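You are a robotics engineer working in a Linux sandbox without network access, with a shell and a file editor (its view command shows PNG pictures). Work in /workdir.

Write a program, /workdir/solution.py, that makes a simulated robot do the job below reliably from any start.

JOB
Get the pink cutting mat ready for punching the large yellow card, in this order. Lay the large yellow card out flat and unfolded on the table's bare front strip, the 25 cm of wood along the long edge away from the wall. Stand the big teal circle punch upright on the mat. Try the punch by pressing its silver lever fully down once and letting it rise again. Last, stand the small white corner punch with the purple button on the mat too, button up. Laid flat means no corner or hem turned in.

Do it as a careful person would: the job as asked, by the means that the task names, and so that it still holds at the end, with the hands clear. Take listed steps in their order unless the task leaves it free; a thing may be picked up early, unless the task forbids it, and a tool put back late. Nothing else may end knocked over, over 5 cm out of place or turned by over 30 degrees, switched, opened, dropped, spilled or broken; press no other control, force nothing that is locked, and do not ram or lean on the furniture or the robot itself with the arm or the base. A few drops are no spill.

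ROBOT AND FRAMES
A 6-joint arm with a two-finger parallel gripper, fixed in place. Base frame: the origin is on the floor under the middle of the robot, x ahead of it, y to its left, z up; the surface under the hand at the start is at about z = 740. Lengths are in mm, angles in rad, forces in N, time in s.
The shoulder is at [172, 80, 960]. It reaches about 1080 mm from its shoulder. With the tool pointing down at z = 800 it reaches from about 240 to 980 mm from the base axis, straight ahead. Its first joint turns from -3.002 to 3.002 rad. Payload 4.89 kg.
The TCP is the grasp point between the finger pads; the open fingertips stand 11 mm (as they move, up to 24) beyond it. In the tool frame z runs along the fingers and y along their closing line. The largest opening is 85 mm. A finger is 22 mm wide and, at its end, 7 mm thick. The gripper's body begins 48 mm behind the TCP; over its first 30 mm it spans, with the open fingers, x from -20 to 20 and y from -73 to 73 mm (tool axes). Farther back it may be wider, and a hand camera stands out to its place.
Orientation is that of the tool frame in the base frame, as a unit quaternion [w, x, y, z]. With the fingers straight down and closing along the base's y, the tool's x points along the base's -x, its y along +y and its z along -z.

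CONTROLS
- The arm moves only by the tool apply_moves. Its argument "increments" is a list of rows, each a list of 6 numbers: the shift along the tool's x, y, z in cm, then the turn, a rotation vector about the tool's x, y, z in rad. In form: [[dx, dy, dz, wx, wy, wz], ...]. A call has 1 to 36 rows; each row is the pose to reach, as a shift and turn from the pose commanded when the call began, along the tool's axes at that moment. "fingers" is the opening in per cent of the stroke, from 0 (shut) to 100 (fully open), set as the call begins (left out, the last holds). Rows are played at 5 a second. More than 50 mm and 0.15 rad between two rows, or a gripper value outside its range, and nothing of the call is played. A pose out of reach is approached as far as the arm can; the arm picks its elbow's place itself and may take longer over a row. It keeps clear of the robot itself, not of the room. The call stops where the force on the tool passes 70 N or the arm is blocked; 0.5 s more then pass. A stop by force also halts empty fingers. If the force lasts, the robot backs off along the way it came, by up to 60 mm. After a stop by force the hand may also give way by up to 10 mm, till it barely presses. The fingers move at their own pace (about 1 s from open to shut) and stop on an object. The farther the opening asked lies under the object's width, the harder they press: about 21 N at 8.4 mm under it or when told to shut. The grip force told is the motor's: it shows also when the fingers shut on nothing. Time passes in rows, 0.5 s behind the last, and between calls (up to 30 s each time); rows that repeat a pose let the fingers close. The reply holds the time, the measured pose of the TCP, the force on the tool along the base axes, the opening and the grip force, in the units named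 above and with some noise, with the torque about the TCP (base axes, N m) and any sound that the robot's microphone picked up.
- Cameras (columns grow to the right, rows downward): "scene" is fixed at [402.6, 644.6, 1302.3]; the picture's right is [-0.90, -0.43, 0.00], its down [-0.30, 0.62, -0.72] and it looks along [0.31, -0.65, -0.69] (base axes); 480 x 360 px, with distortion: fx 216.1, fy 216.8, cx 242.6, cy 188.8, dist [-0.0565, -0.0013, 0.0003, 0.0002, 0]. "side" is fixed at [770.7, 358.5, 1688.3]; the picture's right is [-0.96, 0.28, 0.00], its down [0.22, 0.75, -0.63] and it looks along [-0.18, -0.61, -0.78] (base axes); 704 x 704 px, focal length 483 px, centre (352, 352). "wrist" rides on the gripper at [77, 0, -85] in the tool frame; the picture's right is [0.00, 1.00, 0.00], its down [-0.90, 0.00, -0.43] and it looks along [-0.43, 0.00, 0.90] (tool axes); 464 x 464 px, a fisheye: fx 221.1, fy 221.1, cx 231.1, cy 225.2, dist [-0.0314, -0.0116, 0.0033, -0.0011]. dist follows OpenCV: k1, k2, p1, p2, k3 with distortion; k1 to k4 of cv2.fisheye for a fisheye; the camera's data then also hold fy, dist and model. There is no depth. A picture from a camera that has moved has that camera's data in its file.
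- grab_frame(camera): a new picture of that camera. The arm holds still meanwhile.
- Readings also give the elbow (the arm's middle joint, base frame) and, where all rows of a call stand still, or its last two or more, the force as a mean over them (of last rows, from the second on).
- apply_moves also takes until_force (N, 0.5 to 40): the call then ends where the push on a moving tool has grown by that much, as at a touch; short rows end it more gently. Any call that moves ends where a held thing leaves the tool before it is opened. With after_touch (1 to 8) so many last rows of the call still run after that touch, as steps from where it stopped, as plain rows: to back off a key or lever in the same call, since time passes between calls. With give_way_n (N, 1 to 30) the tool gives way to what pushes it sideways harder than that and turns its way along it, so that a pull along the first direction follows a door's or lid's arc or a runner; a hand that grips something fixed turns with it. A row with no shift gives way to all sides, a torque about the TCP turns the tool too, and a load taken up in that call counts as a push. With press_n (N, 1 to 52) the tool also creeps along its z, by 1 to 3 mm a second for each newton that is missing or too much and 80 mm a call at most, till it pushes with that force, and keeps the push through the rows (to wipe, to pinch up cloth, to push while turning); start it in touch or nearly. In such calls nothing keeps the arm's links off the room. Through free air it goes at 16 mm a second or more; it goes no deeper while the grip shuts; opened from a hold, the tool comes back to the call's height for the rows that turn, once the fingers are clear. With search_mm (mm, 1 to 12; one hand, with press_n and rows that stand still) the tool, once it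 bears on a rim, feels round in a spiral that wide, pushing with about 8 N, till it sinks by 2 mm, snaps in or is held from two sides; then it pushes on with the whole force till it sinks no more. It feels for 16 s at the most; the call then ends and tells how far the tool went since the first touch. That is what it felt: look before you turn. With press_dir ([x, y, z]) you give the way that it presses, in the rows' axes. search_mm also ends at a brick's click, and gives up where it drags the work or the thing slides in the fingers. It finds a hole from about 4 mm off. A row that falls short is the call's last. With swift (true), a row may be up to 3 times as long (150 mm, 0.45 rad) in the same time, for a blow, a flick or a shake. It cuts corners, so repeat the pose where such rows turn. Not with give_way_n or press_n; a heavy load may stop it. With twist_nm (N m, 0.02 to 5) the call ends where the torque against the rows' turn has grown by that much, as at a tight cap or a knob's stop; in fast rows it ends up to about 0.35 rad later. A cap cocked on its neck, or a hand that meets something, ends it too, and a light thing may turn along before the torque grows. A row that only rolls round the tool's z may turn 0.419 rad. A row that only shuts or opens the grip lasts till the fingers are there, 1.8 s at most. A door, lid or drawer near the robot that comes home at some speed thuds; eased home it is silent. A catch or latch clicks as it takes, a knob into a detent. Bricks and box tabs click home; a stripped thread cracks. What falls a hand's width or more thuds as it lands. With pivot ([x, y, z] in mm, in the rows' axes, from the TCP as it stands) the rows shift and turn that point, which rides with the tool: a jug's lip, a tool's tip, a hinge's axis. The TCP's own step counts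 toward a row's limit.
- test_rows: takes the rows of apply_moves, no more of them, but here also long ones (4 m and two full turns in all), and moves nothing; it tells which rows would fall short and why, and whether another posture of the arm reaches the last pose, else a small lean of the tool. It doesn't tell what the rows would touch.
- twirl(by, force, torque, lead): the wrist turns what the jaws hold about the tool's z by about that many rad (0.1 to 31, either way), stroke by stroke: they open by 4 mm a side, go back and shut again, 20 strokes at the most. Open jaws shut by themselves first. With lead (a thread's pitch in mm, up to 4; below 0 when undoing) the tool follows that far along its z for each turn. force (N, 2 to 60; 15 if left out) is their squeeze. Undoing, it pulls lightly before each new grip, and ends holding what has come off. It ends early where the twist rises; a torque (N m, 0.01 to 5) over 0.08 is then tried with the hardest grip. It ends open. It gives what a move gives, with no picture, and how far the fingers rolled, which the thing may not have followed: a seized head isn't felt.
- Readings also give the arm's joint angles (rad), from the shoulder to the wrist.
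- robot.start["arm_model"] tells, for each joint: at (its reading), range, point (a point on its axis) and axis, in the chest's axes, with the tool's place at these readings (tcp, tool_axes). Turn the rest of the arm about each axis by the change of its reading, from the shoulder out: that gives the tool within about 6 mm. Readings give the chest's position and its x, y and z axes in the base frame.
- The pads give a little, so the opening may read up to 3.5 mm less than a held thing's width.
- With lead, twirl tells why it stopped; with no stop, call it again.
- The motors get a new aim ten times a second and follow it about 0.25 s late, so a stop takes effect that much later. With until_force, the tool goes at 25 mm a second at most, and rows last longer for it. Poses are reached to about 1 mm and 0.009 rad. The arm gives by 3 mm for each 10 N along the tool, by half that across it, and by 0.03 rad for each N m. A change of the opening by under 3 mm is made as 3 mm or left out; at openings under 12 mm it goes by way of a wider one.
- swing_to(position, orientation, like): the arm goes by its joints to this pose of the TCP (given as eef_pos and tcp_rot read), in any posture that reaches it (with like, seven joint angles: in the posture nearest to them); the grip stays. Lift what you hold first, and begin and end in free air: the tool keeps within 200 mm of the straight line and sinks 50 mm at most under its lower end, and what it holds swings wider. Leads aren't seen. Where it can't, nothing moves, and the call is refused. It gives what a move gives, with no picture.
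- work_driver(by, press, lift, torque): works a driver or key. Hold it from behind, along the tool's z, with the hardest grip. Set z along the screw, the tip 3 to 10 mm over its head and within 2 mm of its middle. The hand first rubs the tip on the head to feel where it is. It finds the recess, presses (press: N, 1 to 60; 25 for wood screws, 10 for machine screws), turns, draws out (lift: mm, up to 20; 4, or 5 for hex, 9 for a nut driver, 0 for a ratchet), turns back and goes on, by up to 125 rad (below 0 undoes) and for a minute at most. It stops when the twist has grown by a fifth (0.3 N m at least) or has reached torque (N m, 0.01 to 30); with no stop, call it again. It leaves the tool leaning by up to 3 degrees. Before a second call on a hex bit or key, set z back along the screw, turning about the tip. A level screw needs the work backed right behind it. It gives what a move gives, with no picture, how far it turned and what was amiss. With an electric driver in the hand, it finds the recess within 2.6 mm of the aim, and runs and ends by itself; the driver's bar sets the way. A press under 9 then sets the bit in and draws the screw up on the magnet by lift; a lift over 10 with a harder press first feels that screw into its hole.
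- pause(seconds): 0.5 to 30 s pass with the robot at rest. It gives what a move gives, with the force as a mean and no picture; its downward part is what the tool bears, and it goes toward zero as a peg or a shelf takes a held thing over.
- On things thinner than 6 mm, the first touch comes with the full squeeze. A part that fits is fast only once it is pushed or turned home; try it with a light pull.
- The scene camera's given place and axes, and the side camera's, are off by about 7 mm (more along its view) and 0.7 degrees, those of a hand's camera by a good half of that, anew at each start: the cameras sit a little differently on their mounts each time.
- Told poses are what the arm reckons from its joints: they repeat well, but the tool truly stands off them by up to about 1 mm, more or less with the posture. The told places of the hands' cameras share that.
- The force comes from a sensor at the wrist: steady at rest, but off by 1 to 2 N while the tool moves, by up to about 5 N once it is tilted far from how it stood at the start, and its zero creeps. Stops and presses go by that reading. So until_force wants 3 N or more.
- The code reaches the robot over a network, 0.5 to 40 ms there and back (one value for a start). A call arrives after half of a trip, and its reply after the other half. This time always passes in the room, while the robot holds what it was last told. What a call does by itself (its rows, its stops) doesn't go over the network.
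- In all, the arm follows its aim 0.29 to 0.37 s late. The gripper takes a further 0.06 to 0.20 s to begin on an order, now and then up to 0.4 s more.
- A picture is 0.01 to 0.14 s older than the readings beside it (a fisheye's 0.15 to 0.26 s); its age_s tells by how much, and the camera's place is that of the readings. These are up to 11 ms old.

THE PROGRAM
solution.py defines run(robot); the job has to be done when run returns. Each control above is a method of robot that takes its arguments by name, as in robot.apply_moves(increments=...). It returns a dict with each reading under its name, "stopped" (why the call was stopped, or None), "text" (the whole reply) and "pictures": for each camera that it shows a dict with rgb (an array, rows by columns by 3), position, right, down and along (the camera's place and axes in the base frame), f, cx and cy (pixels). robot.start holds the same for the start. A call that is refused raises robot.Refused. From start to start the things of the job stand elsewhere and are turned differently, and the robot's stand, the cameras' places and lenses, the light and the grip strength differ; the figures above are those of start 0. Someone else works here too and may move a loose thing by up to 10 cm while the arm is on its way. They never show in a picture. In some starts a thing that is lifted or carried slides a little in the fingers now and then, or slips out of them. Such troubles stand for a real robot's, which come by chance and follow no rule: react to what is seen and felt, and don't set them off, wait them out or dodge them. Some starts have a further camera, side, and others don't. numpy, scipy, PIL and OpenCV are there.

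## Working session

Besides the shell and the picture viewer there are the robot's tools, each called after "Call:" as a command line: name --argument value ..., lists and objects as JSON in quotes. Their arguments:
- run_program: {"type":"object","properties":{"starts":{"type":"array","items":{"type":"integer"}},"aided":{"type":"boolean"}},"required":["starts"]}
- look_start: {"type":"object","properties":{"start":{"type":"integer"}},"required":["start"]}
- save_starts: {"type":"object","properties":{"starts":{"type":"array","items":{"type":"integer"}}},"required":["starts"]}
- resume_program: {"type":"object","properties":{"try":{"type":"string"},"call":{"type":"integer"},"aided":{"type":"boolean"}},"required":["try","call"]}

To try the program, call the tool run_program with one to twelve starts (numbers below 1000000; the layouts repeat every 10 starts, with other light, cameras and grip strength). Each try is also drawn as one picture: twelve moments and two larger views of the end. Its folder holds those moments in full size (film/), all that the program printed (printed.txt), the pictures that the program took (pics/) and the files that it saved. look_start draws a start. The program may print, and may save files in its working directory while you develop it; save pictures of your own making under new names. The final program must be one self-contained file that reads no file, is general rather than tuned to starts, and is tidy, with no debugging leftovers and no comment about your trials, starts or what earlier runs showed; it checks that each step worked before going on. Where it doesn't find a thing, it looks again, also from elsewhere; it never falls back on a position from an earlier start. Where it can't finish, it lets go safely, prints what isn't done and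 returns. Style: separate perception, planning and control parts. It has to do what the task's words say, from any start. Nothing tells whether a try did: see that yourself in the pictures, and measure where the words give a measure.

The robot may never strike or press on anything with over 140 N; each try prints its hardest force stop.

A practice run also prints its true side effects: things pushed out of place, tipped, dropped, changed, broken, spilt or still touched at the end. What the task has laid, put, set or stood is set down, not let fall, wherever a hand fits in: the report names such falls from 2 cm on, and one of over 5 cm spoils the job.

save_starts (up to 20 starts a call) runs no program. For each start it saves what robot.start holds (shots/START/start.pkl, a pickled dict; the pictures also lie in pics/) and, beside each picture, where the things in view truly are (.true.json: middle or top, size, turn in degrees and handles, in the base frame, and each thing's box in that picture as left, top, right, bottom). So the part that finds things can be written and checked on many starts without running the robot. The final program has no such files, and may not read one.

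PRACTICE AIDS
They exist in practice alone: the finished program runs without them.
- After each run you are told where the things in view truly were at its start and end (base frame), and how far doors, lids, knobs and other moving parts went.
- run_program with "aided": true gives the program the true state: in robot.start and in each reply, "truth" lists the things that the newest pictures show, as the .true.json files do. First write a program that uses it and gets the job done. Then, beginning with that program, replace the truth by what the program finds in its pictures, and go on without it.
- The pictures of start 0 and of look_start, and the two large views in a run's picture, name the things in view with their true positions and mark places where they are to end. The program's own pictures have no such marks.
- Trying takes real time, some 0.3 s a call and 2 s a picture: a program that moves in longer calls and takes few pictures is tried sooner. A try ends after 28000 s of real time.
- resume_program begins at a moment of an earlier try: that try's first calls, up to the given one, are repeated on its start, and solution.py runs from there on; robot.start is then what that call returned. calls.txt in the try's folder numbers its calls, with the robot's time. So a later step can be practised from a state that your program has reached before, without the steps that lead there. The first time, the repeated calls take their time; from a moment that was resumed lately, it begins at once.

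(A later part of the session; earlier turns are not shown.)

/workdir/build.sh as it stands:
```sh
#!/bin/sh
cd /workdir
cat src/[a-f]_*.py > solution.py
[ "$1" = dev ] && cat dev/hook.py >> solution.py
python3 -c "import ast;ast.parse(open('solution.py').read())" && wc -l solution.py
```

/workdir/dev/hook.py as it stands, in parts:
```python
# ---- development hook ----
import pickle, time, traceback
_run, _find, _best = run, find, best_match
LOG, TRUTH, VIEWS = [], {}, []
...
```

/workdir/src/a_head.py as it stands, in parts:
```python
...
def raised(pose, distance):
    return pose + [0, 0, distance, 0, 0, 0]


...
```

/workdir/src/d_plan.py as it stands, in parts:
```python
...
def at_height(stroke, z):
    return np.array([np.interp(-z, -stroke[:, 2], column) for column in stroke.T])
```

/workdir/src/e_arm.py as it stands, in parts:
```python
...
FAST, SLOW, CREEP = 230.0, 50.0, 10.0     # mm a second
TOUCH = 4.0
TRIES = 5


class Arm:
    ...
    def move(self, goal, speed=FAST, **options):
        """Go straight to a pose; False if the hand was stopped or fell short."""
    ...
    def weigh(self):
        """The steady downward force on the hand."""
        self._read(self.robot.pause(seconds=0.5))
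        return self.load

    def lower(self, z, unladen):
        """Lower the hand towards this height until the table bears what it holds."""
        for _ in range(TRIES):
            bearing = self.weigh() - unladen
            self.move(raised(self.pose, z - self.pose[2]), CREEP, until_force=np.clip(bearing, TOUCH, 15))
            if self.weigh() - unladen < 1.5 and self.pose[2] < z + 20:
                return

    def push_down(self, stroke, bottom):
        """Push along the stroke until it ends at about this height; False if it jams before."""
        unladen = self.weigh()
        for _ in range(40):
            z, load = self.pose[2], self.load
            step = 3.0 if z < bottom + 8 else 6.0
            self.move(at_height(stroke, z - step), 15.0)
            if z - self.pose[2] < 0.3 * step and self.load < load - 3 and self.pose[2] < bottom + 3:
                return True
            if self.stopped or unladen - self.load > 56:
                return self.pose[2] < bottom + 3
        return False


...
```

View /workdir/runs/009_start0/film.png

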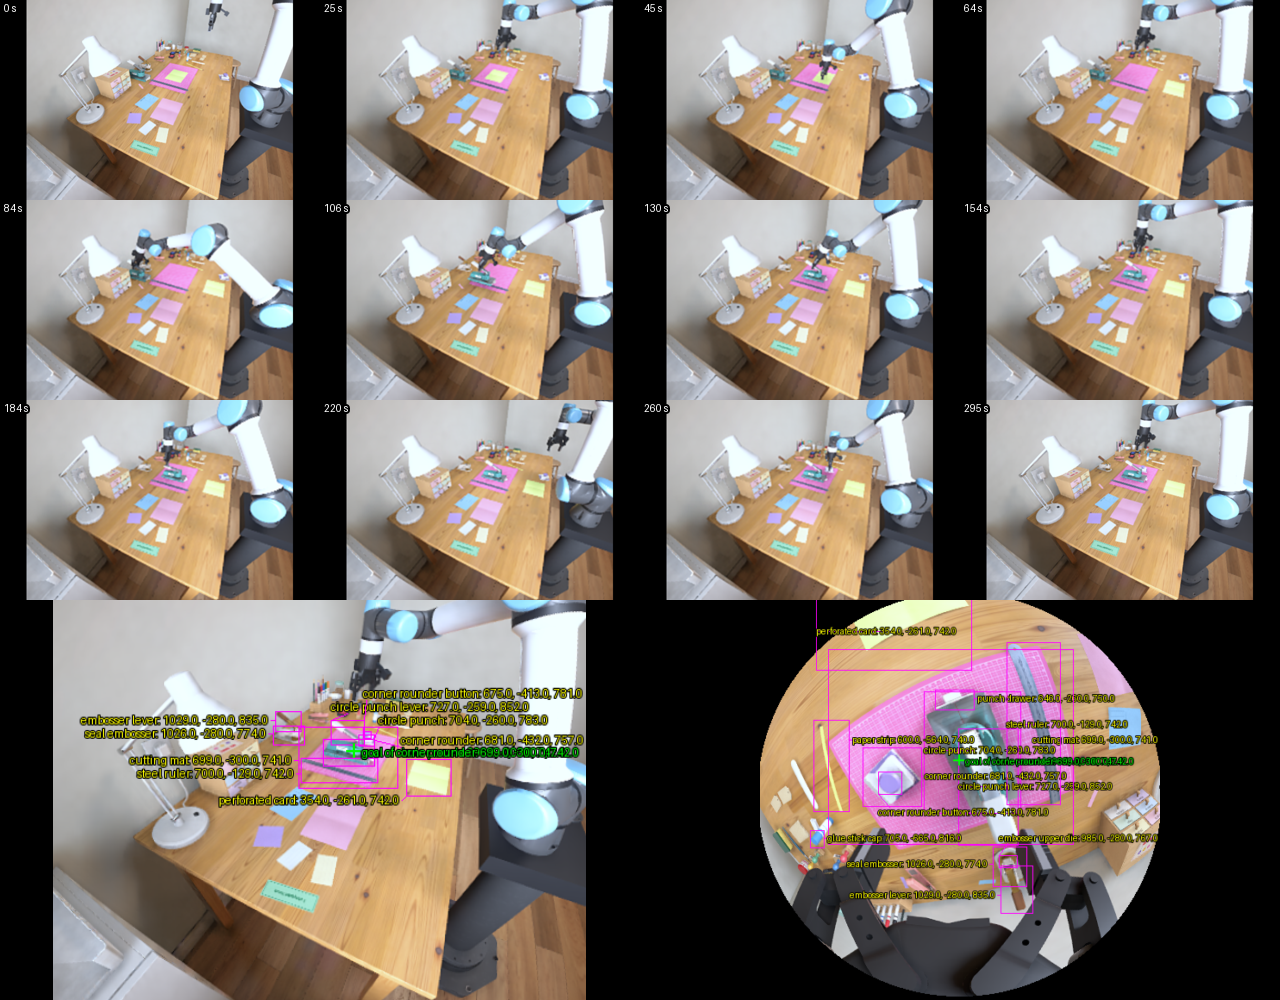

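```bash
cd /workdir && head -95 runs/009_start0/printed.txt | cut -c1-230; grep push runs/009_start0/printed.txt
```

```text
== slide_card call 0
   calibrate_mount [ 4.73 -2.05  2.91 -0.    0.   -0.  ]
   find mat          v4 q0.87 [ 699.8 -298.4    0. ] err -0.2 1.6 0.0
   find card         v4 q0.97 [ 693.  -303.5   -2.2] err 0.1 -0.5 0.1
   find circle punch v1 q0.94 [1000.6 -128.7    0. ] err 3.6 1.3 0.0
   find corner punch v3 q0.87 [ 299.9 -465.3  104.4] err 1.6 -0.4 -0.6
   find mat          v4 q0.87 [ 699.8 -299.9   -0.1] err -0.2 0.1 -0.1
   find_front_edge [230.   0.   0.]
== approach call 10
   find card         v5 q0.96 [ 693.4 -303.5   -2.5] err -0.4 -0.5 -0.2
13 t27 apply {'fingers': 100} [666.6, -292.2, 990.1] F [-0.71, -0.1, -0.19] T [-0.01, -0.12, 0.0] gap 85.3  
   find card         v6 q0.98 [ 693.9 -303.    -2.5] err -0.9 -1.0 -0.2
18 t35 apply {'until_force': 4.0} [694.9, -302.9, 814.9] F [-0.53, 0.14, -0.05] T [-0.05, -0.08, 0.0] gap 85.3  
   find card         v7 q0.98 [ 693.4 -302.5   -2.5] err -0.4 -1.5 -0.2
20 t38 apply {'until_force': 4.0} [693.2, -302.6, 759.8] F [-0.43, -0.27, 0.21] T [0.06, -0.06, 0.02] gap 85.3  
   find card         v8 q0.99 [ 692.9 -302.5   -2.3] err 0.1 -1.5 0.0
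  -> approach (array([ 693.43, -302.49,   -0.04]), array([ 693.43, -302.49,  760.  ,   -0.04,    0.  ,    0.  ]))
   card_ways (np.float32(40.0), [array([ 555.  , -299.92,    0.  ]), array([ 355.  , -259.92,    0.  ])])
== drag_card call 22
23 t42 apply {'press_n': 5} [693.5, -302.8, 753.7] F [-0.6, 0.3, 4.02] T [0.03, 0.01, 0.02] gap 85.3  
24 t45 apply {'press_n': 5} [624.2, -301.6, 753.5] F [0.5, 0.49, 5.68] T [0.14, 0.06, 0.01] gap 85.3  
   find card         v9 q0.98 [ 624.3 -301.2   -1.3] err -0.8 -1.3 -0.2
26 t48 apply {'press_n': 5} [555.6, -300.0, 753.6] F [1.3, -0.24, 4.94] T [0.07, 0.1, -0.02] gap 85.3  
   find card         v10 q0.98 [ 555.3 -299.7    0.5] err -0.3 -1.6 0.2
28 t51 apply {'press_n': 5} [450.0, -279.3, 751.6] F [0.92, -0.18, 5.22] T [0.22, 0.01, -0.03] gap 85.3  
29 t54 apply {'press_n': 5} [354.5, -259.8, 751.6] F [1.37, -0.4, 5.15] T [0.12, -0.02, -0.04] gap 85.5  
   find card         v11 q0.98 [ 354.3 -259.6    0.4] err -0.8 -1.4 0.4
== card_is_laid call 31
   find card         v12 q0.98 [ 354.8 -259.2   -0.1] err -1.3 -1.5 -0.1
  -> card_is_laid True
== carry_circle_punch call 34
   find mat          v13 q0.97 [ 701.1 -299.5    0.1] err 1.1 0.5 0.1
== approach call 39
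   find circle punch v16 q0.94 [ 999.2 -129.9   -0.4] err 2.2 0.1 -0.4
42 t74 apply {'fingers': 75} [851.5, -109.4, 989.3] F [-1.22, -0.21, -0.86] T [0.03, -0.24, 0.02] gap 64.4  
   find circle punch v17 q0.89 [ 999.  -129.5    0.1] err 2.0 0.5 0.1
47 t81 apply {'until_force': 4.0} [987.3, -130.0, 894.3] F [-1.38, -0.3, -1.27] T [0.03, -0.25, 0.02] gap 64.4  
   find circle punch v18 q0.93 [ 995.  -129.5   -0.4] err -2.0 0.5 -0.4
49 t84 apply {'until_force': 4.0} [1006.1, -129.5, 843.7] F [-1.18, -0.33, -0.81] T [0.06, -0.21, 0.05] gap 64.4  
   find circle punch v19 q0.93 [ 994.  -129.    -0.1] err -3.0 1.0 -0.1
  -> approach (array([ 995.01, -129.52,   -0.01]), array([1006.04, -129.59,  844.06,   -0.01,    0.42,   -0.  ]))
   spot_for_circle_punch [ 701.05 -259.51    0.  ]
51 t86 pause {'seconds': 0.5} [1006.1, -129.5, 843.8] F [-1.31, -0.3, -0.8] T [0.07, -0.21, 0.07] gap 64.4  
52 t89 apply {'fingers': 0} [1006.0, -130.1, 843.7] F [-1.25, -2.12, -0.57] T [0.0, -0.09, 0.1] gap 25.5  
54 t95 apply {'until_force': 6} [947.9, -129.1, 875.8] F [-0.82, 0.09, -14.4] T [-0.01, -0.13, 0.02] gap 25.5  
55 t98 apply {'until_force': 6} [887.3, -129.7, 875.6] F [-0.91, -0.12, -14.68] T [0.05, -0.17, 0.03] gap 25.5  
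56 t102 apply {'until_force': 6} [830.0, -129.0, 876.0] F [-0.91, -0.04, -14.26] T [0.03, -0.11, 0.03] gap 25.5  
57 t106 apply {'until_force': 6} [770.8, -129.3, 875.6] F [-0.7, 0.14, -14.43] T [-0.03, -0.14, -0.01] gap 25.5  
58 t109 apply {'until_force': 6} [712.3, -129.7, 876.0] F [-0.9, -0.34, -14.2] T [0.02, -0.06, 0.02] gap 25.5  
59 t113 apply {'until_force': 6} [711.8, -194.9, 875.5] F [-1.25, 0.33, -14.08] T [-0.05, -0.13, 0.01] gap 25.5  
60 t117 apply {'until_force': 6} [712.7, -258.9, 876.0] F [-1.12, 0.24, -14.17] T [-0.04, -0.15, 0.01] gap 25.5  
61 t118 pause {'seconds': 0.5} [712.7, -259.0, 876.1] F [-1.24, 0.27, -14.17] T [-0.07, -0.19, -0.01] gap 25.5  
62 t123 apply {'until_force': np.float64(13.37)} [712.1, -259.1, 846.0] F [-1.41, 2.72, -1.09] T [-0.02, -0.09, 0.0] gap 25.5 stopped in row 21: the force on the tool changed by as much as was asked; the commanded po 
63 t124 pause {'seconds': 0.5} [712.3, -259.2, 846.1] F [-1.82, 0.34, -12.98] T [0.0, -0.23, 0.02] gap 25.5  
64 t125 pause {'seconds': 0.5} [712.4, -259.2, 846.1] F [-1.75, 0.15, -13.36] T [0.0, -0.19, 0.03] gap 25.5  
65 t126 apply {'until_force': np.float64(12.559999999999999)} [712.0, -259.0, 846.0] F [-1.7, 1.0, -11.8] T [-0.04, -0.34, 0.05] gap 25.5 stopped in row 5: the force on the tool changed by as much as was asked; the commanded pos 
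66 t127 pause {'seconds': 0.5} [712.3, -259.2, 846.1] F [-1.51, 0.63, -13.13] T [-0.05, -0.17, -0.01] gap 25.5  
67 t128 pause {'seconds': 0.5} [712.4, -259.2, 846.1] F [-1.38, 0.29, -13.78] T [-0.04, -0.13, 0.01] gap 25.5  
68 t130 apply {'until_force': np.float64(12.979999999999999)} [712.2, -259.0, 846.1] F [-1.6, 0.7, -12.3] T [0.01, -0.26, 0.04] gap 25.5 stopped in row 5: the force on the tool changed by as much as was asked; the commanded pos 
69 t131 pause {'seconds': 0.5} [712.4, -259.2, 846.1] F [-1.48, 0.24, -13.23] T [-0.01, -0.23, 0.0] gap 25.5  
70 t132 pause {'seconds': 0.5} [712.5, -259.2, 846.1] F [-1.39, -0.08, -13.77] T [0.0, -0.17, 0.01] gap 25.5  
71 t133 apply {'until_force': np.float64(12.969999999999999)} [712.2, -259.1, 846.1] F [-1.0, 0.7, -12.3] T [-0.02, -0.33, 0.07] gap 25.5 stopped in row 5: the force on the tool changed by as much as was asked; the commanded pos 
72 t134 pause {'seconds': 0.5} [712.4, -259.4, 846.1] F [-1.43, 0.36, -13.33] T [0.0, -0.2, 0.0] gap 25.5  
73 t135 pause {'seconds': 0.5} [712.5, -259.4, 846.1] F [-1.3, 0.0, -14.06] T [0.02, -0.19, 0.02] gap 25.5  
74 t137 apply {'until_force': np.float64(13.26)} [712.2, -259.3, 846.1] F [-1.1, 1.0, -11.7] T [-0.05, -0.1, -0.02] gap 25.5 stopped in row 5: the force on the tool changed by as much as was asked; the commanded pos 
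75 t138 pause {'seconds': 0.5} [712.5, -259.6, 846.2] F [-1.26, 0.35, -13.16] T [-0.03, -0.19, 0.01] gap 25.5  
76 t141 apply {'fingers': 75} [712.5, -259.6, 846.2] F [-1.19, -0.37, -1.96] T [0.04, -0.25, 0.04] gap 64.1  
== circle_punch_stands call 77
   find circle punch v20 q0.91 [ 703.8 -258.5    0.1] err -0.2 1.5 0.1
   find mat          v21 q0.88 [ 701.1 -298.6   -0.2] err 1.1 1.4 -0.2
  -> circle_punch_stands True
== try_circle_punch call 82
== approach call 82
   find circle punch v22 q0.90 [ 704.6 -258.6    0.2] err 0.6 1.4 0.2
85 t154 apply {'fingers': 40} [680.1, -250.4, 990.8] F [-0.65, 0.13, -0.08] T [-0.01, -0.1, -0.01] gap 33.9  
   find circle punch v23 q0.91 [ 703.6 -258.1   -0. ] err -0.4 1.9 -0.0
89 t160 apply {'until_force': 4.0} [759.7, -258.3, 965.8] F [-0.51, 0.26, 0.19] T [-0.02, -0.03, 0.02] gap 33.9  
   find circle punch v24 q0.91 [ 703.6 -258.6    0.2] err -0.4 1.4 0.2
91 t164 apply {'until_force': 4.0} [759.4, -257.7, 910.3] F [-0.11, -0.01, 0.32] T [-0.02, -0.04, 0.01] gap 33.9  
   find circle punch v25 q0.92 [ 703.2 -258.1    0.3] err -0.8 1.9 0.3
  -> approach (array([ 703.62, -258.57,    0.  ]), array([ 759.28, -258.33,  910.49,    0.  ,    0.  ,    0.  ]))
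93 t167 apply {'fingers': 0} [759.5, -257.8, 910.3] F [-0.41, 0.19, 0.33] T [-0.02, -0.06, -0.01] gap 0.0  
94 t168 pause {'seconds': 0.5} [759.5, -257.8, 910.3] F [-0.41, 0.18, 0.35] T [-0.05, -0.06, -0.01] gap 0.0  
106 t189 apply {} [774.0, -258.0, 850.2] F [5.42, 1.11, 17.92] T [-0.01, -0.37, 0.01] gap 0.0  {'heard': 'thud'}
   push True bottom 849.0 [(902.9, 0.3), (899.1, 6.4), (894.3, 6.4), (889.0, 8.3), (883.5, 10.3), (878.5, 11.0), (873.0, 12.1), (867.8, 13.6), (862.6, 15.0), (857.4, 15.9), (851.9, 16.8), (850.2, 17.9), (848.6, 21.1), (848.6, 27.4
111 t202 apply {'fingers': 100} [758.5, -257.6, 938.2] F [-0.42, 0.19, 0.13] T [-0.02, -0.04, 0.0] gap 85.3  
   lever_is_up True
== carry_corner_punch call 114
   find mat          v27 q0.88 [ 701.6 -299.5    0.1] err 2.6 0.5 0.1
== approach call 119
   find corner punch v30 q0.89 [ 300.9 -465.3  104.9] err 1.4 -1.4 -0.1
122 t220 apply {'fingers': 100} [299.7, -465.1, 989.8] F [-0.16, 0.57, 0.32] T [-0.04, -0.02, 0.0] gap 85.3  
   find corner punch v31 q0.83 [ 301.1 -464.7  105.3] err 1.9 -1.7 0.3
127 t229 apply {'until_force': 4.0} [295.9, -446.0, 826.7] F [-0.36, 0.1, 0.5] T [0.0, -0.07, 0.01] gap 85.3  
   find corner punch v32 q0.80 [ 301.9 -464.5  105.1] err 1.9 -2.5 0.1
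   push True bottom 849.0 [(902.9, 0.3), (899.1, 6.4), (894.3, 6.4), (889.0, 8.3), (883.5, 10.3), (878.5, 11.0), (873.0, 12.1), (867.8, 13.6), (862.6, 15.0), (857.4, 15.9), (851.9, 16.8), (850.2, 17.9), (848.6, 21.1), (848.6, 27.4)]
```

```bash
cd /workdir && python3 - <<'EOF'
s=open('src/e_arm.py').read()
a=s.index('    def lower(self'); b=s.index('    def push_down')
s=s[:a]+'''    def lower(self, z, unladen):
        """Lower what the hand holds, to this height at most, until the table bears it."""
        while self.pose[2] > z + 1:
            if self.move(raised(self.pose, z - self.pose[2]), CREEP, until_force=TOUCH) or self.pose[2] < z + 25:
                break
        for _ in range(12):
            bearing = self.weigh() - unladen
            if bearing < 1.0 or self.pose[2] < z:
                return
            self.move(raised(self.pose, -max(bearing / STIFFNESS, 1.0)), CREEP)

'''+s[b:]
s=s.replace('''        while self.pose[2] > z + 1:
            if self.move(raised(self.pose, z - self.pose[2]), CREEP, until_force=TOUCH) or self.pose[2] < z + 25:
                break
        for _ in range(12):''','''        self.move(raised(self.pose, z - self.pose[2]), CREEP, until_force=TOUCH)
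        for _ in range(25):''')
s=s.replace('TOUCH = 4.0\n','TOUCH = 4.0\nSTIFFNESS = 3.3                     # of the arm, in N for each mm\n')
s=s.replace('self.move(at_height(stroke, z - step), 15.0)','self.move(at_height(stroke, z - step), 2 * step)')
open('src/e_arm.py','w').write(s)
s=open('dev/hook.py').read()
s=s.replace("import pickle, time, traceback\n","import pickle, time, traceback, builtins\n_T = open('trace.txt', 'w')\ndef print(*a, **k):\n    builtins.print(*a, **k, file=_T); _T.flush()\n    if str(a[0]).startswith(('Could', 'Not done', 'Traceback')): builtins.print(*a)\n")
open('dev/hook.py','w').write(s)
EOF
./build.sh dev
```

```text
1043 solution.py
```

Call:
run_program --starts '[3,8,5,9]' --aided true

```text
start 3: the program ran to its end; ended at 239 s after 132 calls; force stops 0; side effects: card is still touched; picture: runs/010_start3/film.png
truly, at the start (base frame, mm): perforated card middle [643.0, -254.0, 744.0], its own corners [[572.0, -151.0, 742.0], [564.0, -351.0, 742.0], [714.0, -357.0, 742.0], [722.0, -157.0, 742.0]], 100% lying open; table front strip top [310.0, -250.0, 740.0], turned -90.0 degrees; circle punch middle [965.0, -65.0, 781.0], turned 2.0 degrees; pink cutting mat top [650.0, -250.0, 742.0], turned -90.0 degrees; circle punch lever middle [964.0, -41.0, 850.0], turned to -0.0 degrees (shut 0.0, open 24.0); corner rounder middle [363.0, -334.0, 755.0], turned 98.0 degrees; perforated card middle [545.0, 185.0, 742.0], its own corners [[467.0, 282.0, 740.0], [474.0, 82.0, 740.0], [623.0, 88.0, 740.0], [617.0, 287.0, 740.0]], 100% lying open; postcard middle [705.0, 170.0, 740.0], its own corners [[667.0, 251.0, 740.0], [644.0, 105.0, 742.0], [743.0, 89.0, 740.0], [766.0, 235.0, 740.0]], 100% lying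 open; steel ruler middle [651.0, -79.0, 742.0], turned 179.0 degrees
truly, at the end (base frame, mm): perforated card middle [451.0, -131.0, 942.0], its own corners [[333.0, -168.0, 952.0], [520.0, -232.0, 939.0], [566.0, -90.0, 931.0], [385.0, -45.0, 896.0]], 97% lying open; table front strip top [310.0, -250.0, 740.0], turned -90.0 degrees; circle punch middle [965.0, -65.0, 781.0], turned 2.0 degrees; pink cutting mat top [650.0, -250.0, 742.0], turned -90.0 degrees; circle punch lever middle [964.0, -41.0, 850.0], turned to -0.0 degrees (shut 0.0, open 24.0); corner rounder middle [307.0, -599.0, 755.0], turned 98.0 degrees; steel ruler middle [651.0, -79.0, 742.0], turned 179.0 degrees; cutting mat middle [650.0, -250.0, 741.0], turned -90.0 degrees; perforated card middle [545.0, 185.0, 742.0], its own corners [[467.0, 282.0, 740.0], [474.0, 82.0, 740.0], [623.0, 88.0, 740.0], [617.0, 287.0, 740.0]], 100% lying open; postcard middle [705.0, 170.0, 740.0], its own corners [[667.0, 251.0, 740.0], [644.0, 105.0, 742.0], [743.0, 89.0, 740.0], [766.0, 235.0, 740.0]], 100% lying open
truly, parts that move: circle punch lever turns from 0 (shut) to 24 (open) degrees: -0 at the start, -0 to -0 on the way, -0 at the end; corner rounder button slides from 0 (shut) to 8 (open) mm: -0 at the start, -0 to -0 on the way, -0 at the end; embosser lever turns from 0 (shut) to 28 (open) degrees: -0 at the start, -0 to -0 on the way, -0 at the end; embosser upper die slides from 0 (shut) to 4 (open) mm: -0 at the start, -0 to -0 on the way, -0 at the end; circle punch ram slides from 0 (shut) to 4 (open) mm: -0 at the start, -0 to -0 on the way, -0 at the end; punch drawer slides from 0 (shut) to 92 (open) mm: 0 at the start, 0 to 0 on the way, 0 at the end; stars drawer slides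 from 0 (shut) to 100 (open) mm: 0 at the start, 0 to 0 on the way, 0 at the end; stapler arm turns from 0 (shut) to 10 (open) degrees: -0 at the start, -0 to -0 on the way, -0 at the end
Could not lay the yellow card on the front strip: the fingers don't get to the card.
Not done: lay the yellow card on the front strip; stand the circle punch on the mat; try the circle punch's lever; stand the corner punch on the mat; see that everything is still in its place.

start 8: the program ran to its end; ended at 373 s after 212 calls; force stops 0; side effects: none; picture: runs/010_start8/film.png
truly, at the start (base frame, mm): perforated card middle [693.0, -204.0, 744.0], its own corners [[622.0, -101.0, 742.0], [614.0, -300.0, 742.0], [764.0, -306.0, 742.0], [772.0, -107.0, 742.0]], 100% lying open; table front strip top [360.0, -200.0, 740.0], turned -90.0 degrees; circle punch middle [1023.0, -64.0, 781.0], turned 77.0 degrees; pink cutting mat top [700.0, -200.0, 742.0], turned -90.0 degrees; circle punch lever middle [1001.0, -58.0, 850.0], turned to -0.0 degrees (shut 0.0, open 24.0); corner rounder middle [389.0, -324.0, 755.0], turned 97.0 degrees; corner rounder button middle [369.0, -326.0, 779.0], slid to -0.0 (shut 0.0, open 8.0); paper strip middle [600.0, -464.0, 740.0], its own corners [[502.0, -428.0, 740.0], [695.0, -510.0, 740.0], [699.0, -501.0, 740.0], [506.0, -419.0, 740.0]], 100% lying open; paper folding stick middle [585.0, -575.0, 743.0], turned -4.0 degrees
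truly, at the end (base frame, mm): perforated card middle [354.0, -3.0, 742.0], its own corners [[280.0, 98.0, 740.0], [277.0, -102.0, 740.0], [427.0, -104.0, 740.0], [430.0, 96.0, 740.0]], 100% lying open; table front strip top [360.0, -200.0, 740.0], turned -90.0 degrees; circle punch middle [698.0, -220.0, 783.0], turned 90.0 degrees; pink cutting mat top [716.0, -202.0, 742.0], turned -89.0 degrees; circle punch lever middle [675.0, -220.0, 852.0], turned to -0.0 degrees (shut 0.0, open 24.0); corner rounder middle [701.0, -329.0, 757.0], turned 97.0 degrees; circle punch ram middle [730.0, -220.0, 779.0], slid to -0.0 (shut 0.0, open 4.0); corner rounder button middle [681.0, -332.0, 781.0], slid to -0.0 (shut 0.0, open 8.0); punch drawer middle [756.0, -220.0, 750.0], slid to 0.1 (shut 0.0, open 92.0); cutting mat middle [716.0, -202.0, 741.0], turned -89.0 degrees; steel ruler middle [713.0, -30.0, 742.0], turned 180.0 degrees; embosser lever middle [1029.0, -180.0, 835.0], turned to -0.0 degrees (shut 0.0, open 28.0); embosser upper die middle [985.0, -180.0, 767.0], slid to -0.0 (shut 0.0, open 4.0); paper strip middle [600.0, -464.0, 740.0], its own corners [[502.0, -428.0, 740.0], [695.0, -510.0, 740.0], [699.0, -501.0, 740.0], [506.0, -419.0, 740.0]], 100% lying open; glue stick cap middle [705.0, -565.0, 816.0], turned -90.0 degrees; seal embosser middle [1026.0, -180.0, 774.0], turned -90.0 degrees
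truly, parts that move: circle punch lever turns from 0 (shut) to 24 (open) degrees: -0 at the start, -0 to 24 on the way, -0 at the end; corner rounder button slides from 0 (shut) to 8 (open) mm: -0 at the start, -0 to -0 on the way, -0 at the end; embosser lever turns from 0 (shut) to 28 (open) degrees: -0 at the start, -0 to -0 on the way, -0 at the end; embosser upper die slides from 0 (shut) to 4 (open) mm: -0 at the start, -0 to -0 on the way, -0 at the end; circle punch ram slides from 0 (shut) to 4 (open) mm: -0 at the start, -0 to 4 on the way, -0 at the end; stapler arm turns from 0 (shut) to 10 (open) degrees: -0 at the start, -0 to -0 on the way, -0 at the end; stars drawer slides from 0 (shut) to 100 (open) mm: 0 at the start, 0 to 0 on the way, 0 at the end; punch drawer slides from 0 (shut) to 92 (open) mm: 0 at the start, 0 to 0.1 on the way, 0.1 at the end

start 5: the program ran to its end; ended at 222 s after 132 calls; force stops 0; side effects: none; picture: runs/010_start5/film.png
truly, at the start (base frame, mm): perforated card middle [643.0, -204.0, 744.0], its own corners [[572.0, -101.0, 742.0], [564.0, -301.0, 742.0], [714.0, -307.0, 742.0], [722.0, -107.0, 742.0]], 100% lying open; table front strip top [310.0, -200.0, 740.0], turned -90.0 degrees; circle punch middle [945.0, -29.0, 781.0], turned -180.0 degrees; pink cutting mat top [650.0, -200.0, 742.0], turned -90.0 degrees; circle punch lever middle [945.0, -52.0, 850.0], turned to -0.0 degrees (shut 0.0, open 24.0); corner rounder middle [341.0, -359.0, 755.0], turned -76.0 degrees; steel ruler middle [651.0, -29.0, 742.0], turned 179.0 degrees; cutting mat middle [650.0, -200.0, 741.0], turned -90.0 degrees; perforated card middle [545.0, 235.0, 742.0], its own corners [[467.0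, 332.0, 740.0], [474.0, 132.0, 740.0], [623.0, 138.0, 740.0], [617.0, 337.0, 740.0]], 100% lying open; paper scrap middle [845.0, 85.0, 741.0], its own corners [[810.0, 99.0, 740.0], [873.0, 59.0, 742.0], [880.0, 71.0, 742.0], [817.0, 111.0, 740.0]], 100% lying open; postcard middle [705.0, 220.0, 740.0], its own corners [[667.0, 301.0, 740.0], [644.0, 155.0, 742.0], [743.0, 139.0, 740.0], [766.0, 285.0, 740.0]], 100% lying open
truly, at the end (base frame, mm): perforated card middle [304.0, -204.0, 742.0], its own corners [[228.0, -105.0, 740.0], [229.0, -304.0, 740.0], [379.0, -304.0, 740.0], [378.0, -104.0, 740.0]], 100% lying open; table front strip top [310.0, -200.0, 740.0], turned -90.0 degrees; circle punch middle [945.0, -29.0, 781.0], turned -180.0 degrees; pink cutting mat top [650.0, -200.0, 742.0], turned -90.0 degrees; circle punch lever middle [945.0, -52.0, 850.0], turned to -0.0 degrees (shut 0.0, open 24.0); corner rounder middle [303.0, -550.0, 755.0], turned -77.0 degrees; circle punch ram middle [945.0, 4.0, 777.0], slid to -0.0 (shut 0.0, open 4.0); stars drawer middle [972.0, 161.0, 850.0], slid to 0.0 (shut 0.0, open 100.0); punch drawer middle [945.0, 30.0, 748.0], slid to 0.0 (shut 0.0, open 92.0); tags drawer middle [972.0, 161.0, 804.0], slid to 0.0 (shut 0.0, open 100.0); finished thank-you card middle [985.0, 210.0, 884.0], its own corners [[959.0, 271.0, 884.0], [938.0, 163.0, 886.0], [1011.0, 149.0, 884.0], [1032.0, 257.0, 884.0]], 100% lying open; embosser lever middle [979.0, -180.0, 835.0], turned to -0.0 degrees (shut 0.0, open 28.0); paper scrap middle [845.0, 85.0, 741.0], its own corners [[810.0, 99.0, 740.0], [873.0, 59.0, 742.0], [880.0, 71.0, 742.0], [817.0, 111.0, 740.0]], 100% lying open; spares drawer middle [972.0, 161.0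, 758.0], slid to 0.0 (shut 0.0, open 100.0); desk chest middle [985.0, 210.0, 812.0], turned -90.0 degrees; embosser upper die middle [935.0, -180.0, 767.0], slid to -0.0 (shut 0.0, open 4.0)
truly, parts that move: circle punch lever turns from 0 (shut) to 24 (open) degrees: -0 at the start, -0 to -0 on the way, -0 at the end; corner rounder button slides from 0 (shut) to 8 (open) mm: -0 at the start, -0 to -0 on the way, -0 at the end; embosser lever turns from 0 (shut) to 28 (open) degrees: -0 at the start, -0 to -0 on the way, -0 at the end; embosser upper die slides from 0 (shut) to 4 (open) mm: -0 at the start, -0 to -0 on the way, -0 at the end; circle punch ram slides from 0 (shut) to 4 (open) mm: -0 at the start, -0 to -0 on the way, -0 at the end; stapler arm turns from 0 (shut) to 10 (open) degrees: -0 at the start, -0 to -0 on the way, -0 at the end; punch drawer slides from 0 (shut) to 92 (open) mm: 0 at the start, 0 to 0 on the way, 0 at the end; stars drawer slides from 0 (shut) to 100 (open) mm: 0 at the start, 0 to 0 on the way, 0 at the end
Could not stand the circle punch on the mat: the fingers don't get to the circle punch.
Not done: stand the circle punch on the mat; try the circle punch's lever; stand the corner punch on the mat; see that everything is still in its place.

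start 9: the program ran to its end; ended at 136 s after 83 calls; force stops 0; side effects: none; picture: runs/010_start9/film.png
truly, at the start (base frame, mm): perforated card middle [643.0, -304.0, 744.0], its own corners [[572.0, -201.0, 742.0], [564.0, -401.0, 742.0], [714.0, -407.0, 742.0], [722.0, -207.0, 742.0]], 100% lying open; table front strip top [310.0, -300.0, 740.0], turned -90.0 degrees; circle punch middle [951.0, -137.0, 781.0], turned -61.0 degrees; pink cutting mat top [650.0, -300.0, 742.0], turned -90.0 degrees; circle punch lever middle [972.0, -126.0, 850.0], turned to -0.0 degrees (shut 0.0, open 24.0); corner rounder middle [334.0, -814.0, 755.0], turned -155.0 degrees; perforated card middle [545.0, 135.0, 742.0], its own corners [[467.0, 232.0, 740.0], [474.0, 32.0, 740.0], [623.0, 38.0, 740.0], [617.0, 237.0, 740.0]], 100% lying open; postcard middle [705.0, 120.0, 740.0], its own corners [[667.0, 201.0, 740.0], [644.0, 55.0, 742.0], [743.0, 39.0, 740.0], [766.0, 185.0, 740.0]], 100% lying open; message slip middle [590.0, 310.0, 740.0], its own corners [[573.0, 360.0, 742.0], [553.0, 272.0, 740.0], [607.0, 260.0, 740.0], [627.0, 348.0, 740.0]], 100% lying open; paper square middle [695.0, 285.0, 740.0], its own corners [[642.0, 305.0, 740.0], [675.0, 232.0, 742.0], [748.0, 265.0, 740.0], [715.0, 338.0, 740.0]], 100% lying open; steel ruler middle [651.0, -129.0, 742.0], turned 179.0 degrees; message slip middle [495.0, 315.0, 740.0], its own corners [[457.0, 352.0, 740.0], [479.0, 265.0, 742.0], [533.0, 278.0, 740.0], [511.0, 365.0, 740.0]], 100% lying open; paper scrap middle [845.0, -15.0, 741.0], its own corners [[810.0, -1.0, 740.0], [873.0, -41.0, 742.0], [880.0, -29.0, 742.0], [817.0, 11.0, 740.0]], 100% lying open; finished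 thank-you card middle [985.0, 110.0, 884.0], its own corners [[959.0, 171.0, 884.0], [938.0, 63.0, 886.0], [1011.0, 49.0, 884.0], [1032.0, 157.0, 884.0]], 100% lying open; stars drawer middle [972.0, 61.0, 850.0], slid to 0.0 (shut 0.0, open 100.0); hearts drawer middle [972.0, 158.0, 850.0], slid to 0.0 (shut 0.0, open 100.0)
truly, at the end (base frame, mm): perforated card middle [304.0, -302.0, 742.0], its own corners [[228.0, -202.0, 740.0], [230.0, -402.0, 740.0], [380.0, -401.0, 740.0], [378.0, -201.0, 740.0]], 100% lying open; table front strip top [310.0, -300.0, 740.0], turned -90.0 degrees; circle punch middle [951.0, -137.0, 781.0], turned -61.0 degrees; pink cutting mat top [650.0, -300.0, 742.0], turned -90.0 degrees; circle punch lever middle [972.0, -126.0, 850.0], turned to -0.0 degrees (shut 0.0, open 24.0); corner rounder middle [334.0, -814.0, 755.0], turned -155.0 degrees; circle punch ram middle [923.0, -153.0, 777.0], slid to -0.0 (shut 0.0, open 4.0); embosser lever middle [979.0, -280.0, 835.0], turned to -0.0 degrees (shut 0.0, open 28.0); punch drawer middle [900.0, -166.0, 748.0], slid to 0.0 (shut 0.0, open 92.0); embosser upper die middle [935.0, -280.0, 767.0], slid to -0.0 (shut 0.0, open 4.0); seal embosser middle [976.0, -280.0, 774.0], turned -90.0 degrees; stars drawer middle [972.0, 61.0, 850.0], slid to 0.0 (shut 0.0, open 100.0); paper scrap middle [845.0, -15.0, 741.0], its own corners [[810.0, -1.0, 740.0], [873.0, -41.0, 742.0], [880.0, -29.0, 742.0], [817.0, 11.0, 740.0]], 100% lying open; tags drawer middle [972.0, 61.0, 804.0], slid to 0.0 (shut 0.0, open 100.0); finished thank-you card middle [985.0, 110.0, 884.0], its own corners [[959.0, 171.0, 884.0], [938.0, 63.0, 886.0], [1011.0, 49.0, 884.0], [1032.0, 157.0, 884.0]],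 100% lying open; spares drawer middle [972.0, 61.0, 758.0], slid to 0.0 (shut 0.0, open 100.0)
truly, parts that move: circle punch lever turns from 0 (shut) to 24 (open) degrees: -0 at the start, -0 to -0 on the way, -0 at the end; stars drawer slides from 0 (shut) to 100 (open) mm: 0 at the start, 0 to 0 on the way, 0 at the end; hearts drawer slides from 0 (shut) to 100 (open) mm: 0 at the start, 0 to 0 on the way, 0 at the end; embosser lever turns from 0 (shut) to 28 (open) degrees: -0 at the start, -0 to -0 on the way, -0 at the end; circle punch ram slides from 0 (shut) to 4 (open) mm: -0 at the start, -0 to -0 on the way, -0 at the end; punch drawer slides from 0 (shut) to 92 (open) mm: 0 at the start, 0 to 0 on the way, 0 at the end; embosser upper die slides from 0 (shut) to 4 (open) mm: -0 at the start, -0 to -0 on the way, -0 at the end; corner rounder button slides from 0 (shut) to 8 (open) mm: -0 at the start, -0 to -0 on the way, -0 at the end
Could not stand the circle punch on the mat: the fingers don't get to the circle punch.
Not done: stand the circle punch on the mat; try the circle punch's lever; stand the corner punch on the mat; see that everything is still in its place.
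```

```bash
cd /workdir; cut -c1-200 runs/010_start3/trace.txt | grep -v "until_force': 6" | head -90
```

```text
== slide_card call 0
   calibrate_mount [ 4.78  3.37 -1.19 -0.   -0.    0.  ]
   find mat          v2 q0.87 [ 649.4 -250.6   -0.1] err -0.6 -0.6 -0.1
   find card         v4 q0.96 [ 641.1 -254.8   -2.2] err 1.8 0.9 0.1
   find circle punch v1 q0.79 [967.  -67.7  92. ] err -2.8 -1.9 0.0
   find corner punch v3 q0.76 [ 361.  -333.3 -171. ] err 1.9 -1.0 1.0
   find mat          v2 q0.87 [ 649.4 -250.6   -0.1] err -0.6 -0.6 -0.1
   find_front_edge [180.   0.   0.]
== approach call 10
   find card         v5 q0.95 [ 641.7 -254.9   -2.2] err 1.3 1.0 0.1
13 t29 apply {'fingers': 100} [641.9, -254.6, 989.5] F [-0.42, -0.16, -0.06] T [0.02, -0.07, -0.02] gap 85.3  
   find card         v6 q0.97 [ 643.1 -254.5   -2.7] err -0.1 0.5 -0.4
18 t36 apply {'until_force': 4.0} [643.3, -254.5, 814.4] F [0.21, 0.03, 0.25] T [0.0, 0.03, -0.01] gap 85.3  
   find card         v7 q0.98 [ 643.1 -254.5   -2.5] err -0.1 0.5 -0.2
20 t40 apply {'until_force': 4.0} [643.7, -254.5, 759.9] F [0.02, 0.33, 0.21] T [-0.1, 0.0, 0.0] gap 85.3  
   find card         v8 q0.98 [ 642.7 -253.9   -2.4] err 0.3 -0.1 -0.1
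  -> approach (array([ 643.08, -254.5 ,   -0.04]), array([ 643.08, -254.5 ,  760.  ,   -0.04,    0.  ,    0.  ]))
   card_ways (np.float32(0.0), [array([ 355.  , -150.59,    0.  ]), array([ 305.  , -210.59,    0.  ])])
== approach call 22
   find corner punch v9 q0.80 [ 361.2 -334.7 -171. ] err 1.9 0.4 1.0
26 t48 apply {'fingers': 100} [360.9, -332.2, 990.8] F [0.3, 0.24, 0.16] T [0.02, 0.04, -0.01] gap 85.3  
   find corner punch v10 q0.79 [ 361.2 -334.7 -172.1] err 1.9 0.4 -0.1
31 t56 apply {'until_force': 4.0} [341.4, -337.8, 826.4] F [0.1, 0.29, 0.35] T [-0.06, 0.03, 0.0] gap 85.3  
   find corner punch v11 q0.76 [ 362.1 -335.2 -171.6] err 1.1 1.0 0.4
33 t60 apply {'until_force': 4.0} [342.4, -338.1, 772.3] F [0.16, 0.23, 0.41] T [-0.06, 0.0, -0.01] gap 85.3  
   find corner punch v12 q0.77 [ 362.8 -337.  -170.5] err 0.6 3.0 1.5
  -> approach (array([ 362.06, -335.19,   -3.  ]), array([ 342.27, -338.1 ,  772.  ,   -1.43,    0.  ,    0.  ]))
   spot_aside [ 305.   -600.59   -3.  ]
35 t61 pause {'seconds': 0.5} [342.4, -338.1, 772.3] F [0.15, 0.3, 0.49] T [-0.11, 0.05, -0.02] gap 85.3  
36 t64 apply {'fingers': 0} [342.4, -338.0, 772.5] F [-0.13, 0.33, 0.9] T [-0.03, 0.01, -0.03] gap 51.9  
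42 t86 apply {'until_force': 4.0} [285.2, -603.5, 772.6] F [0.3, 0.1, 0.7] T [0.01, 0.04, -0.01] gap 51.9 stopped in row 13: the force on the tool changed by as much as was asked; the commanded po 
43 t87 pause {'seconds': 0.5} [285.2, -603.5, 772.6] F [0.42, -0.05, 0.76] T [0.03, 0.08, 0.0] gap 51.9  
44 t90 apply {'fingers': 100} [285.2, -603.5, 772.6] F [0.2, 0.15, 0.48] T [0.0, 0.03, -0.01] gap 85.3  
== card_is_laid call 45
   find card         v13 q0.95 [ 642.2 -254.4   -2.4] err 0.8 0.4 -0.1
  -> card_is_laid False
== slide_card call 48
   find mat          v14 q0.87 [ 650.2 -251.3   -0.1] err 0.2 -1.3 -0.1
   find card         v15 q0.96 [ 641.9 -254.4   -1.9] err 1.0 0.5 0.3
   find circle punch v15 q0.77 [967.5 -66.7  92. ] err -1.8 -2.5 0.0
   find corner punch v17 q0.77 [ 306.  -600.2 -171.7] err 1.2 1.0 0.3
   find mat          v14 q0.87 [ 650.2 -251.3   -0.1] err 0.2 -1.3 -0.1
== approach call 58
   find card         v19 q0.95 [ 641.7 -254.7   -2.2] err 1.3 0.7 0.1
61 t124 apply {'fingers': 100} [641.5, -254.2, 989.3] F [-0.29, 0.22, 0.1] T [-0.02, -0.04, -0.03] gap 85.3  
   find card         v20 q0.97 [ 642.2 -254.8   -2.5] err 0.8 0.9 -0.3
66 t131 apply {'until_force': 4.0} [641.8, -254.9, 815.1] F [-0.25, 0.31, 0.68] T [-0.05, 0.0, 0.0] gap 85.3  
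   find card         v21 q0.98 [ 643.2 -255.    -2.5] err -0.2 1.0 -0.3
68 t135 apply {'until_force': 4.0} [643.0, -255.0, 759.3] F [-0.23, 0.26, 0.43] T [-0.06, -0.02, 0.0] gap 85.3  
   find card         v22 q0.99 [ 642.7 -254.    -2.5] err 0.3 0.0 -0.3
  -> approach (array([ 643.16, -255.01,   -0.04]), array([ 643.16, -255.01,  760.  ,   -0.04,    0.  ,    0.  ]))
   card_ways (np.float32(64.0), [array([ 355.  , -251.28,    0.  ]), array([ 305.  , -251.28,    0.  ])])
== drag_card call 70
71 t139 apply {'press_n': 5} [643.3, -255.2, 752.8] F [-1.22, 0.2, 3.75] T [0.09, -0.04, 0.12] gap 85.3  
72 t144 apply {'press_n': 5} [499.7, -253.6, 753.4] F [1.21, 0.34, 5.15] T [0.13, 0.01, -0.1] gap 86.1  
   find card         v23 q0.83 [ 500.7 -255.5    1.9] err -0.5 2.5 2.7
74 t148 apply {'press_n': 5} [355.3, -252.4, 751.7] F [1.18, 0.75, 5.55] T [0.11, 0.05, -0.04] gap 86.1  
   find card         v24 q0.75 [ 355.9 -255.     3.6] err 0.1 3.5 2.5
76 t151 apply {'press_n': 5} [304.9, -251.6, 751.7] F [1.25, 0.43, 5.3] T [0.07, 0.0, -0.05] gap 86.1  
   find card         v25 q0.78 [ 305.1 -253.9    0.7] err 0.2 3.1 -0.5
== card_is_laid call 78
   find card         v26 q0.59 [ 381.4 -232.4   48.8] err -23.1 -66.6 89.8
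  -> card_is_laid False
== slide_card call 81
   find mat          v28 q0.76 [ 727.7 -250.     0.4] err 77.7 0.0 0.4
   find card         v31 q0.71 [ 469.7 -160.6   42.7] err 12.1 -186.9 1.0
   find circle punch v28 q0.00 [1171.4   70.1   44.3] err 127.8 -211.0 -47.7
   find corner punch v29 q0.65 [ 306.  -601.8 -171.2] err 1.4 2.6 0.8
   find mat          v28 q0.76 [ 727.7 -250.     0.4] err 77.7 0.0 0.4
== approach call 91
   find card         v32 q0.58 [ 497.4 -158.4   72.3] err -28.2 -15.2 -85.2
94 t183 apply {'fingers': 100} [469.4, -160.7, 989.2] F [-0.04, -0.21, 0.13] T [0.07, -0.04, -0.02] gap 84.7  
   find card         v33 q0.67 [ 493.1 -155.6   72.3] err -3.9 -8.0 4.4
99 t192 apply {'until_force': 4.0} [492.5, -155.4, 815.0] F [-0.16, -0.02, 0.45] T [-0.01, 0.0, -0.02] gap 84.7  
   find card         v34 q0.71 [ 478.2 -149.6   72.6] err -3.3 -17.4 3.7
   find card         v35 q0.67 [ 472.2 -146.3   72.6] err -4.0 -9.1 3.7
107 t204 apply {'until_force': 4.0} [472.8, -145.3, 815.1] F [0.11, 0.34, 0.36] T [-0.05, -0.01, -0.01] gap 84.7  
   find card         v36 q0.71 [ 458.7 -139.1   72.6] err -3.8 -17.4 4.1
   find card         v37 q0.67 [ 450.1 -134.    72.6] err -4.2 -11.4 3.7
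115 t215 apply {'until_force': 4.0} [450.9, -134.0, 815.2] F [-0.05, 0.48, 0.47] T [-0.05, -0.04, -0.02] gap 84.7  
   find card         v38 q0.70 [ 431.2 -126.7   72.5] err -2.6 -22.5 3.6
   find card         v39 q0.67 [ 442.6 -128.9   71.7] err -5.1 10.2 2.8
   find card         v40 q0.67 [ 449.9 -129.3   70.9] err -5.5 4.4 2.8
129 t233 apply {'until_force': 4.0} [449.5, -129.0, 815.3] F [-0.04, 0.43, 0.04] T [-0.06, -0.04, -0.03] gap 84.7  
   find card         v41 q0.70 [ 437.8 -123.1   71. ] err -3.5 -14.9 3.4
Could not lay the yellow card on the front strip: the fingers don't get to the card.
Not done: lay the yellow card on the front strip; stand the circle punch on the mat; try the circle punch's lever; stand the corner punch on the mat; see that everything is still in its place.
cpu 14 s, views 42
```

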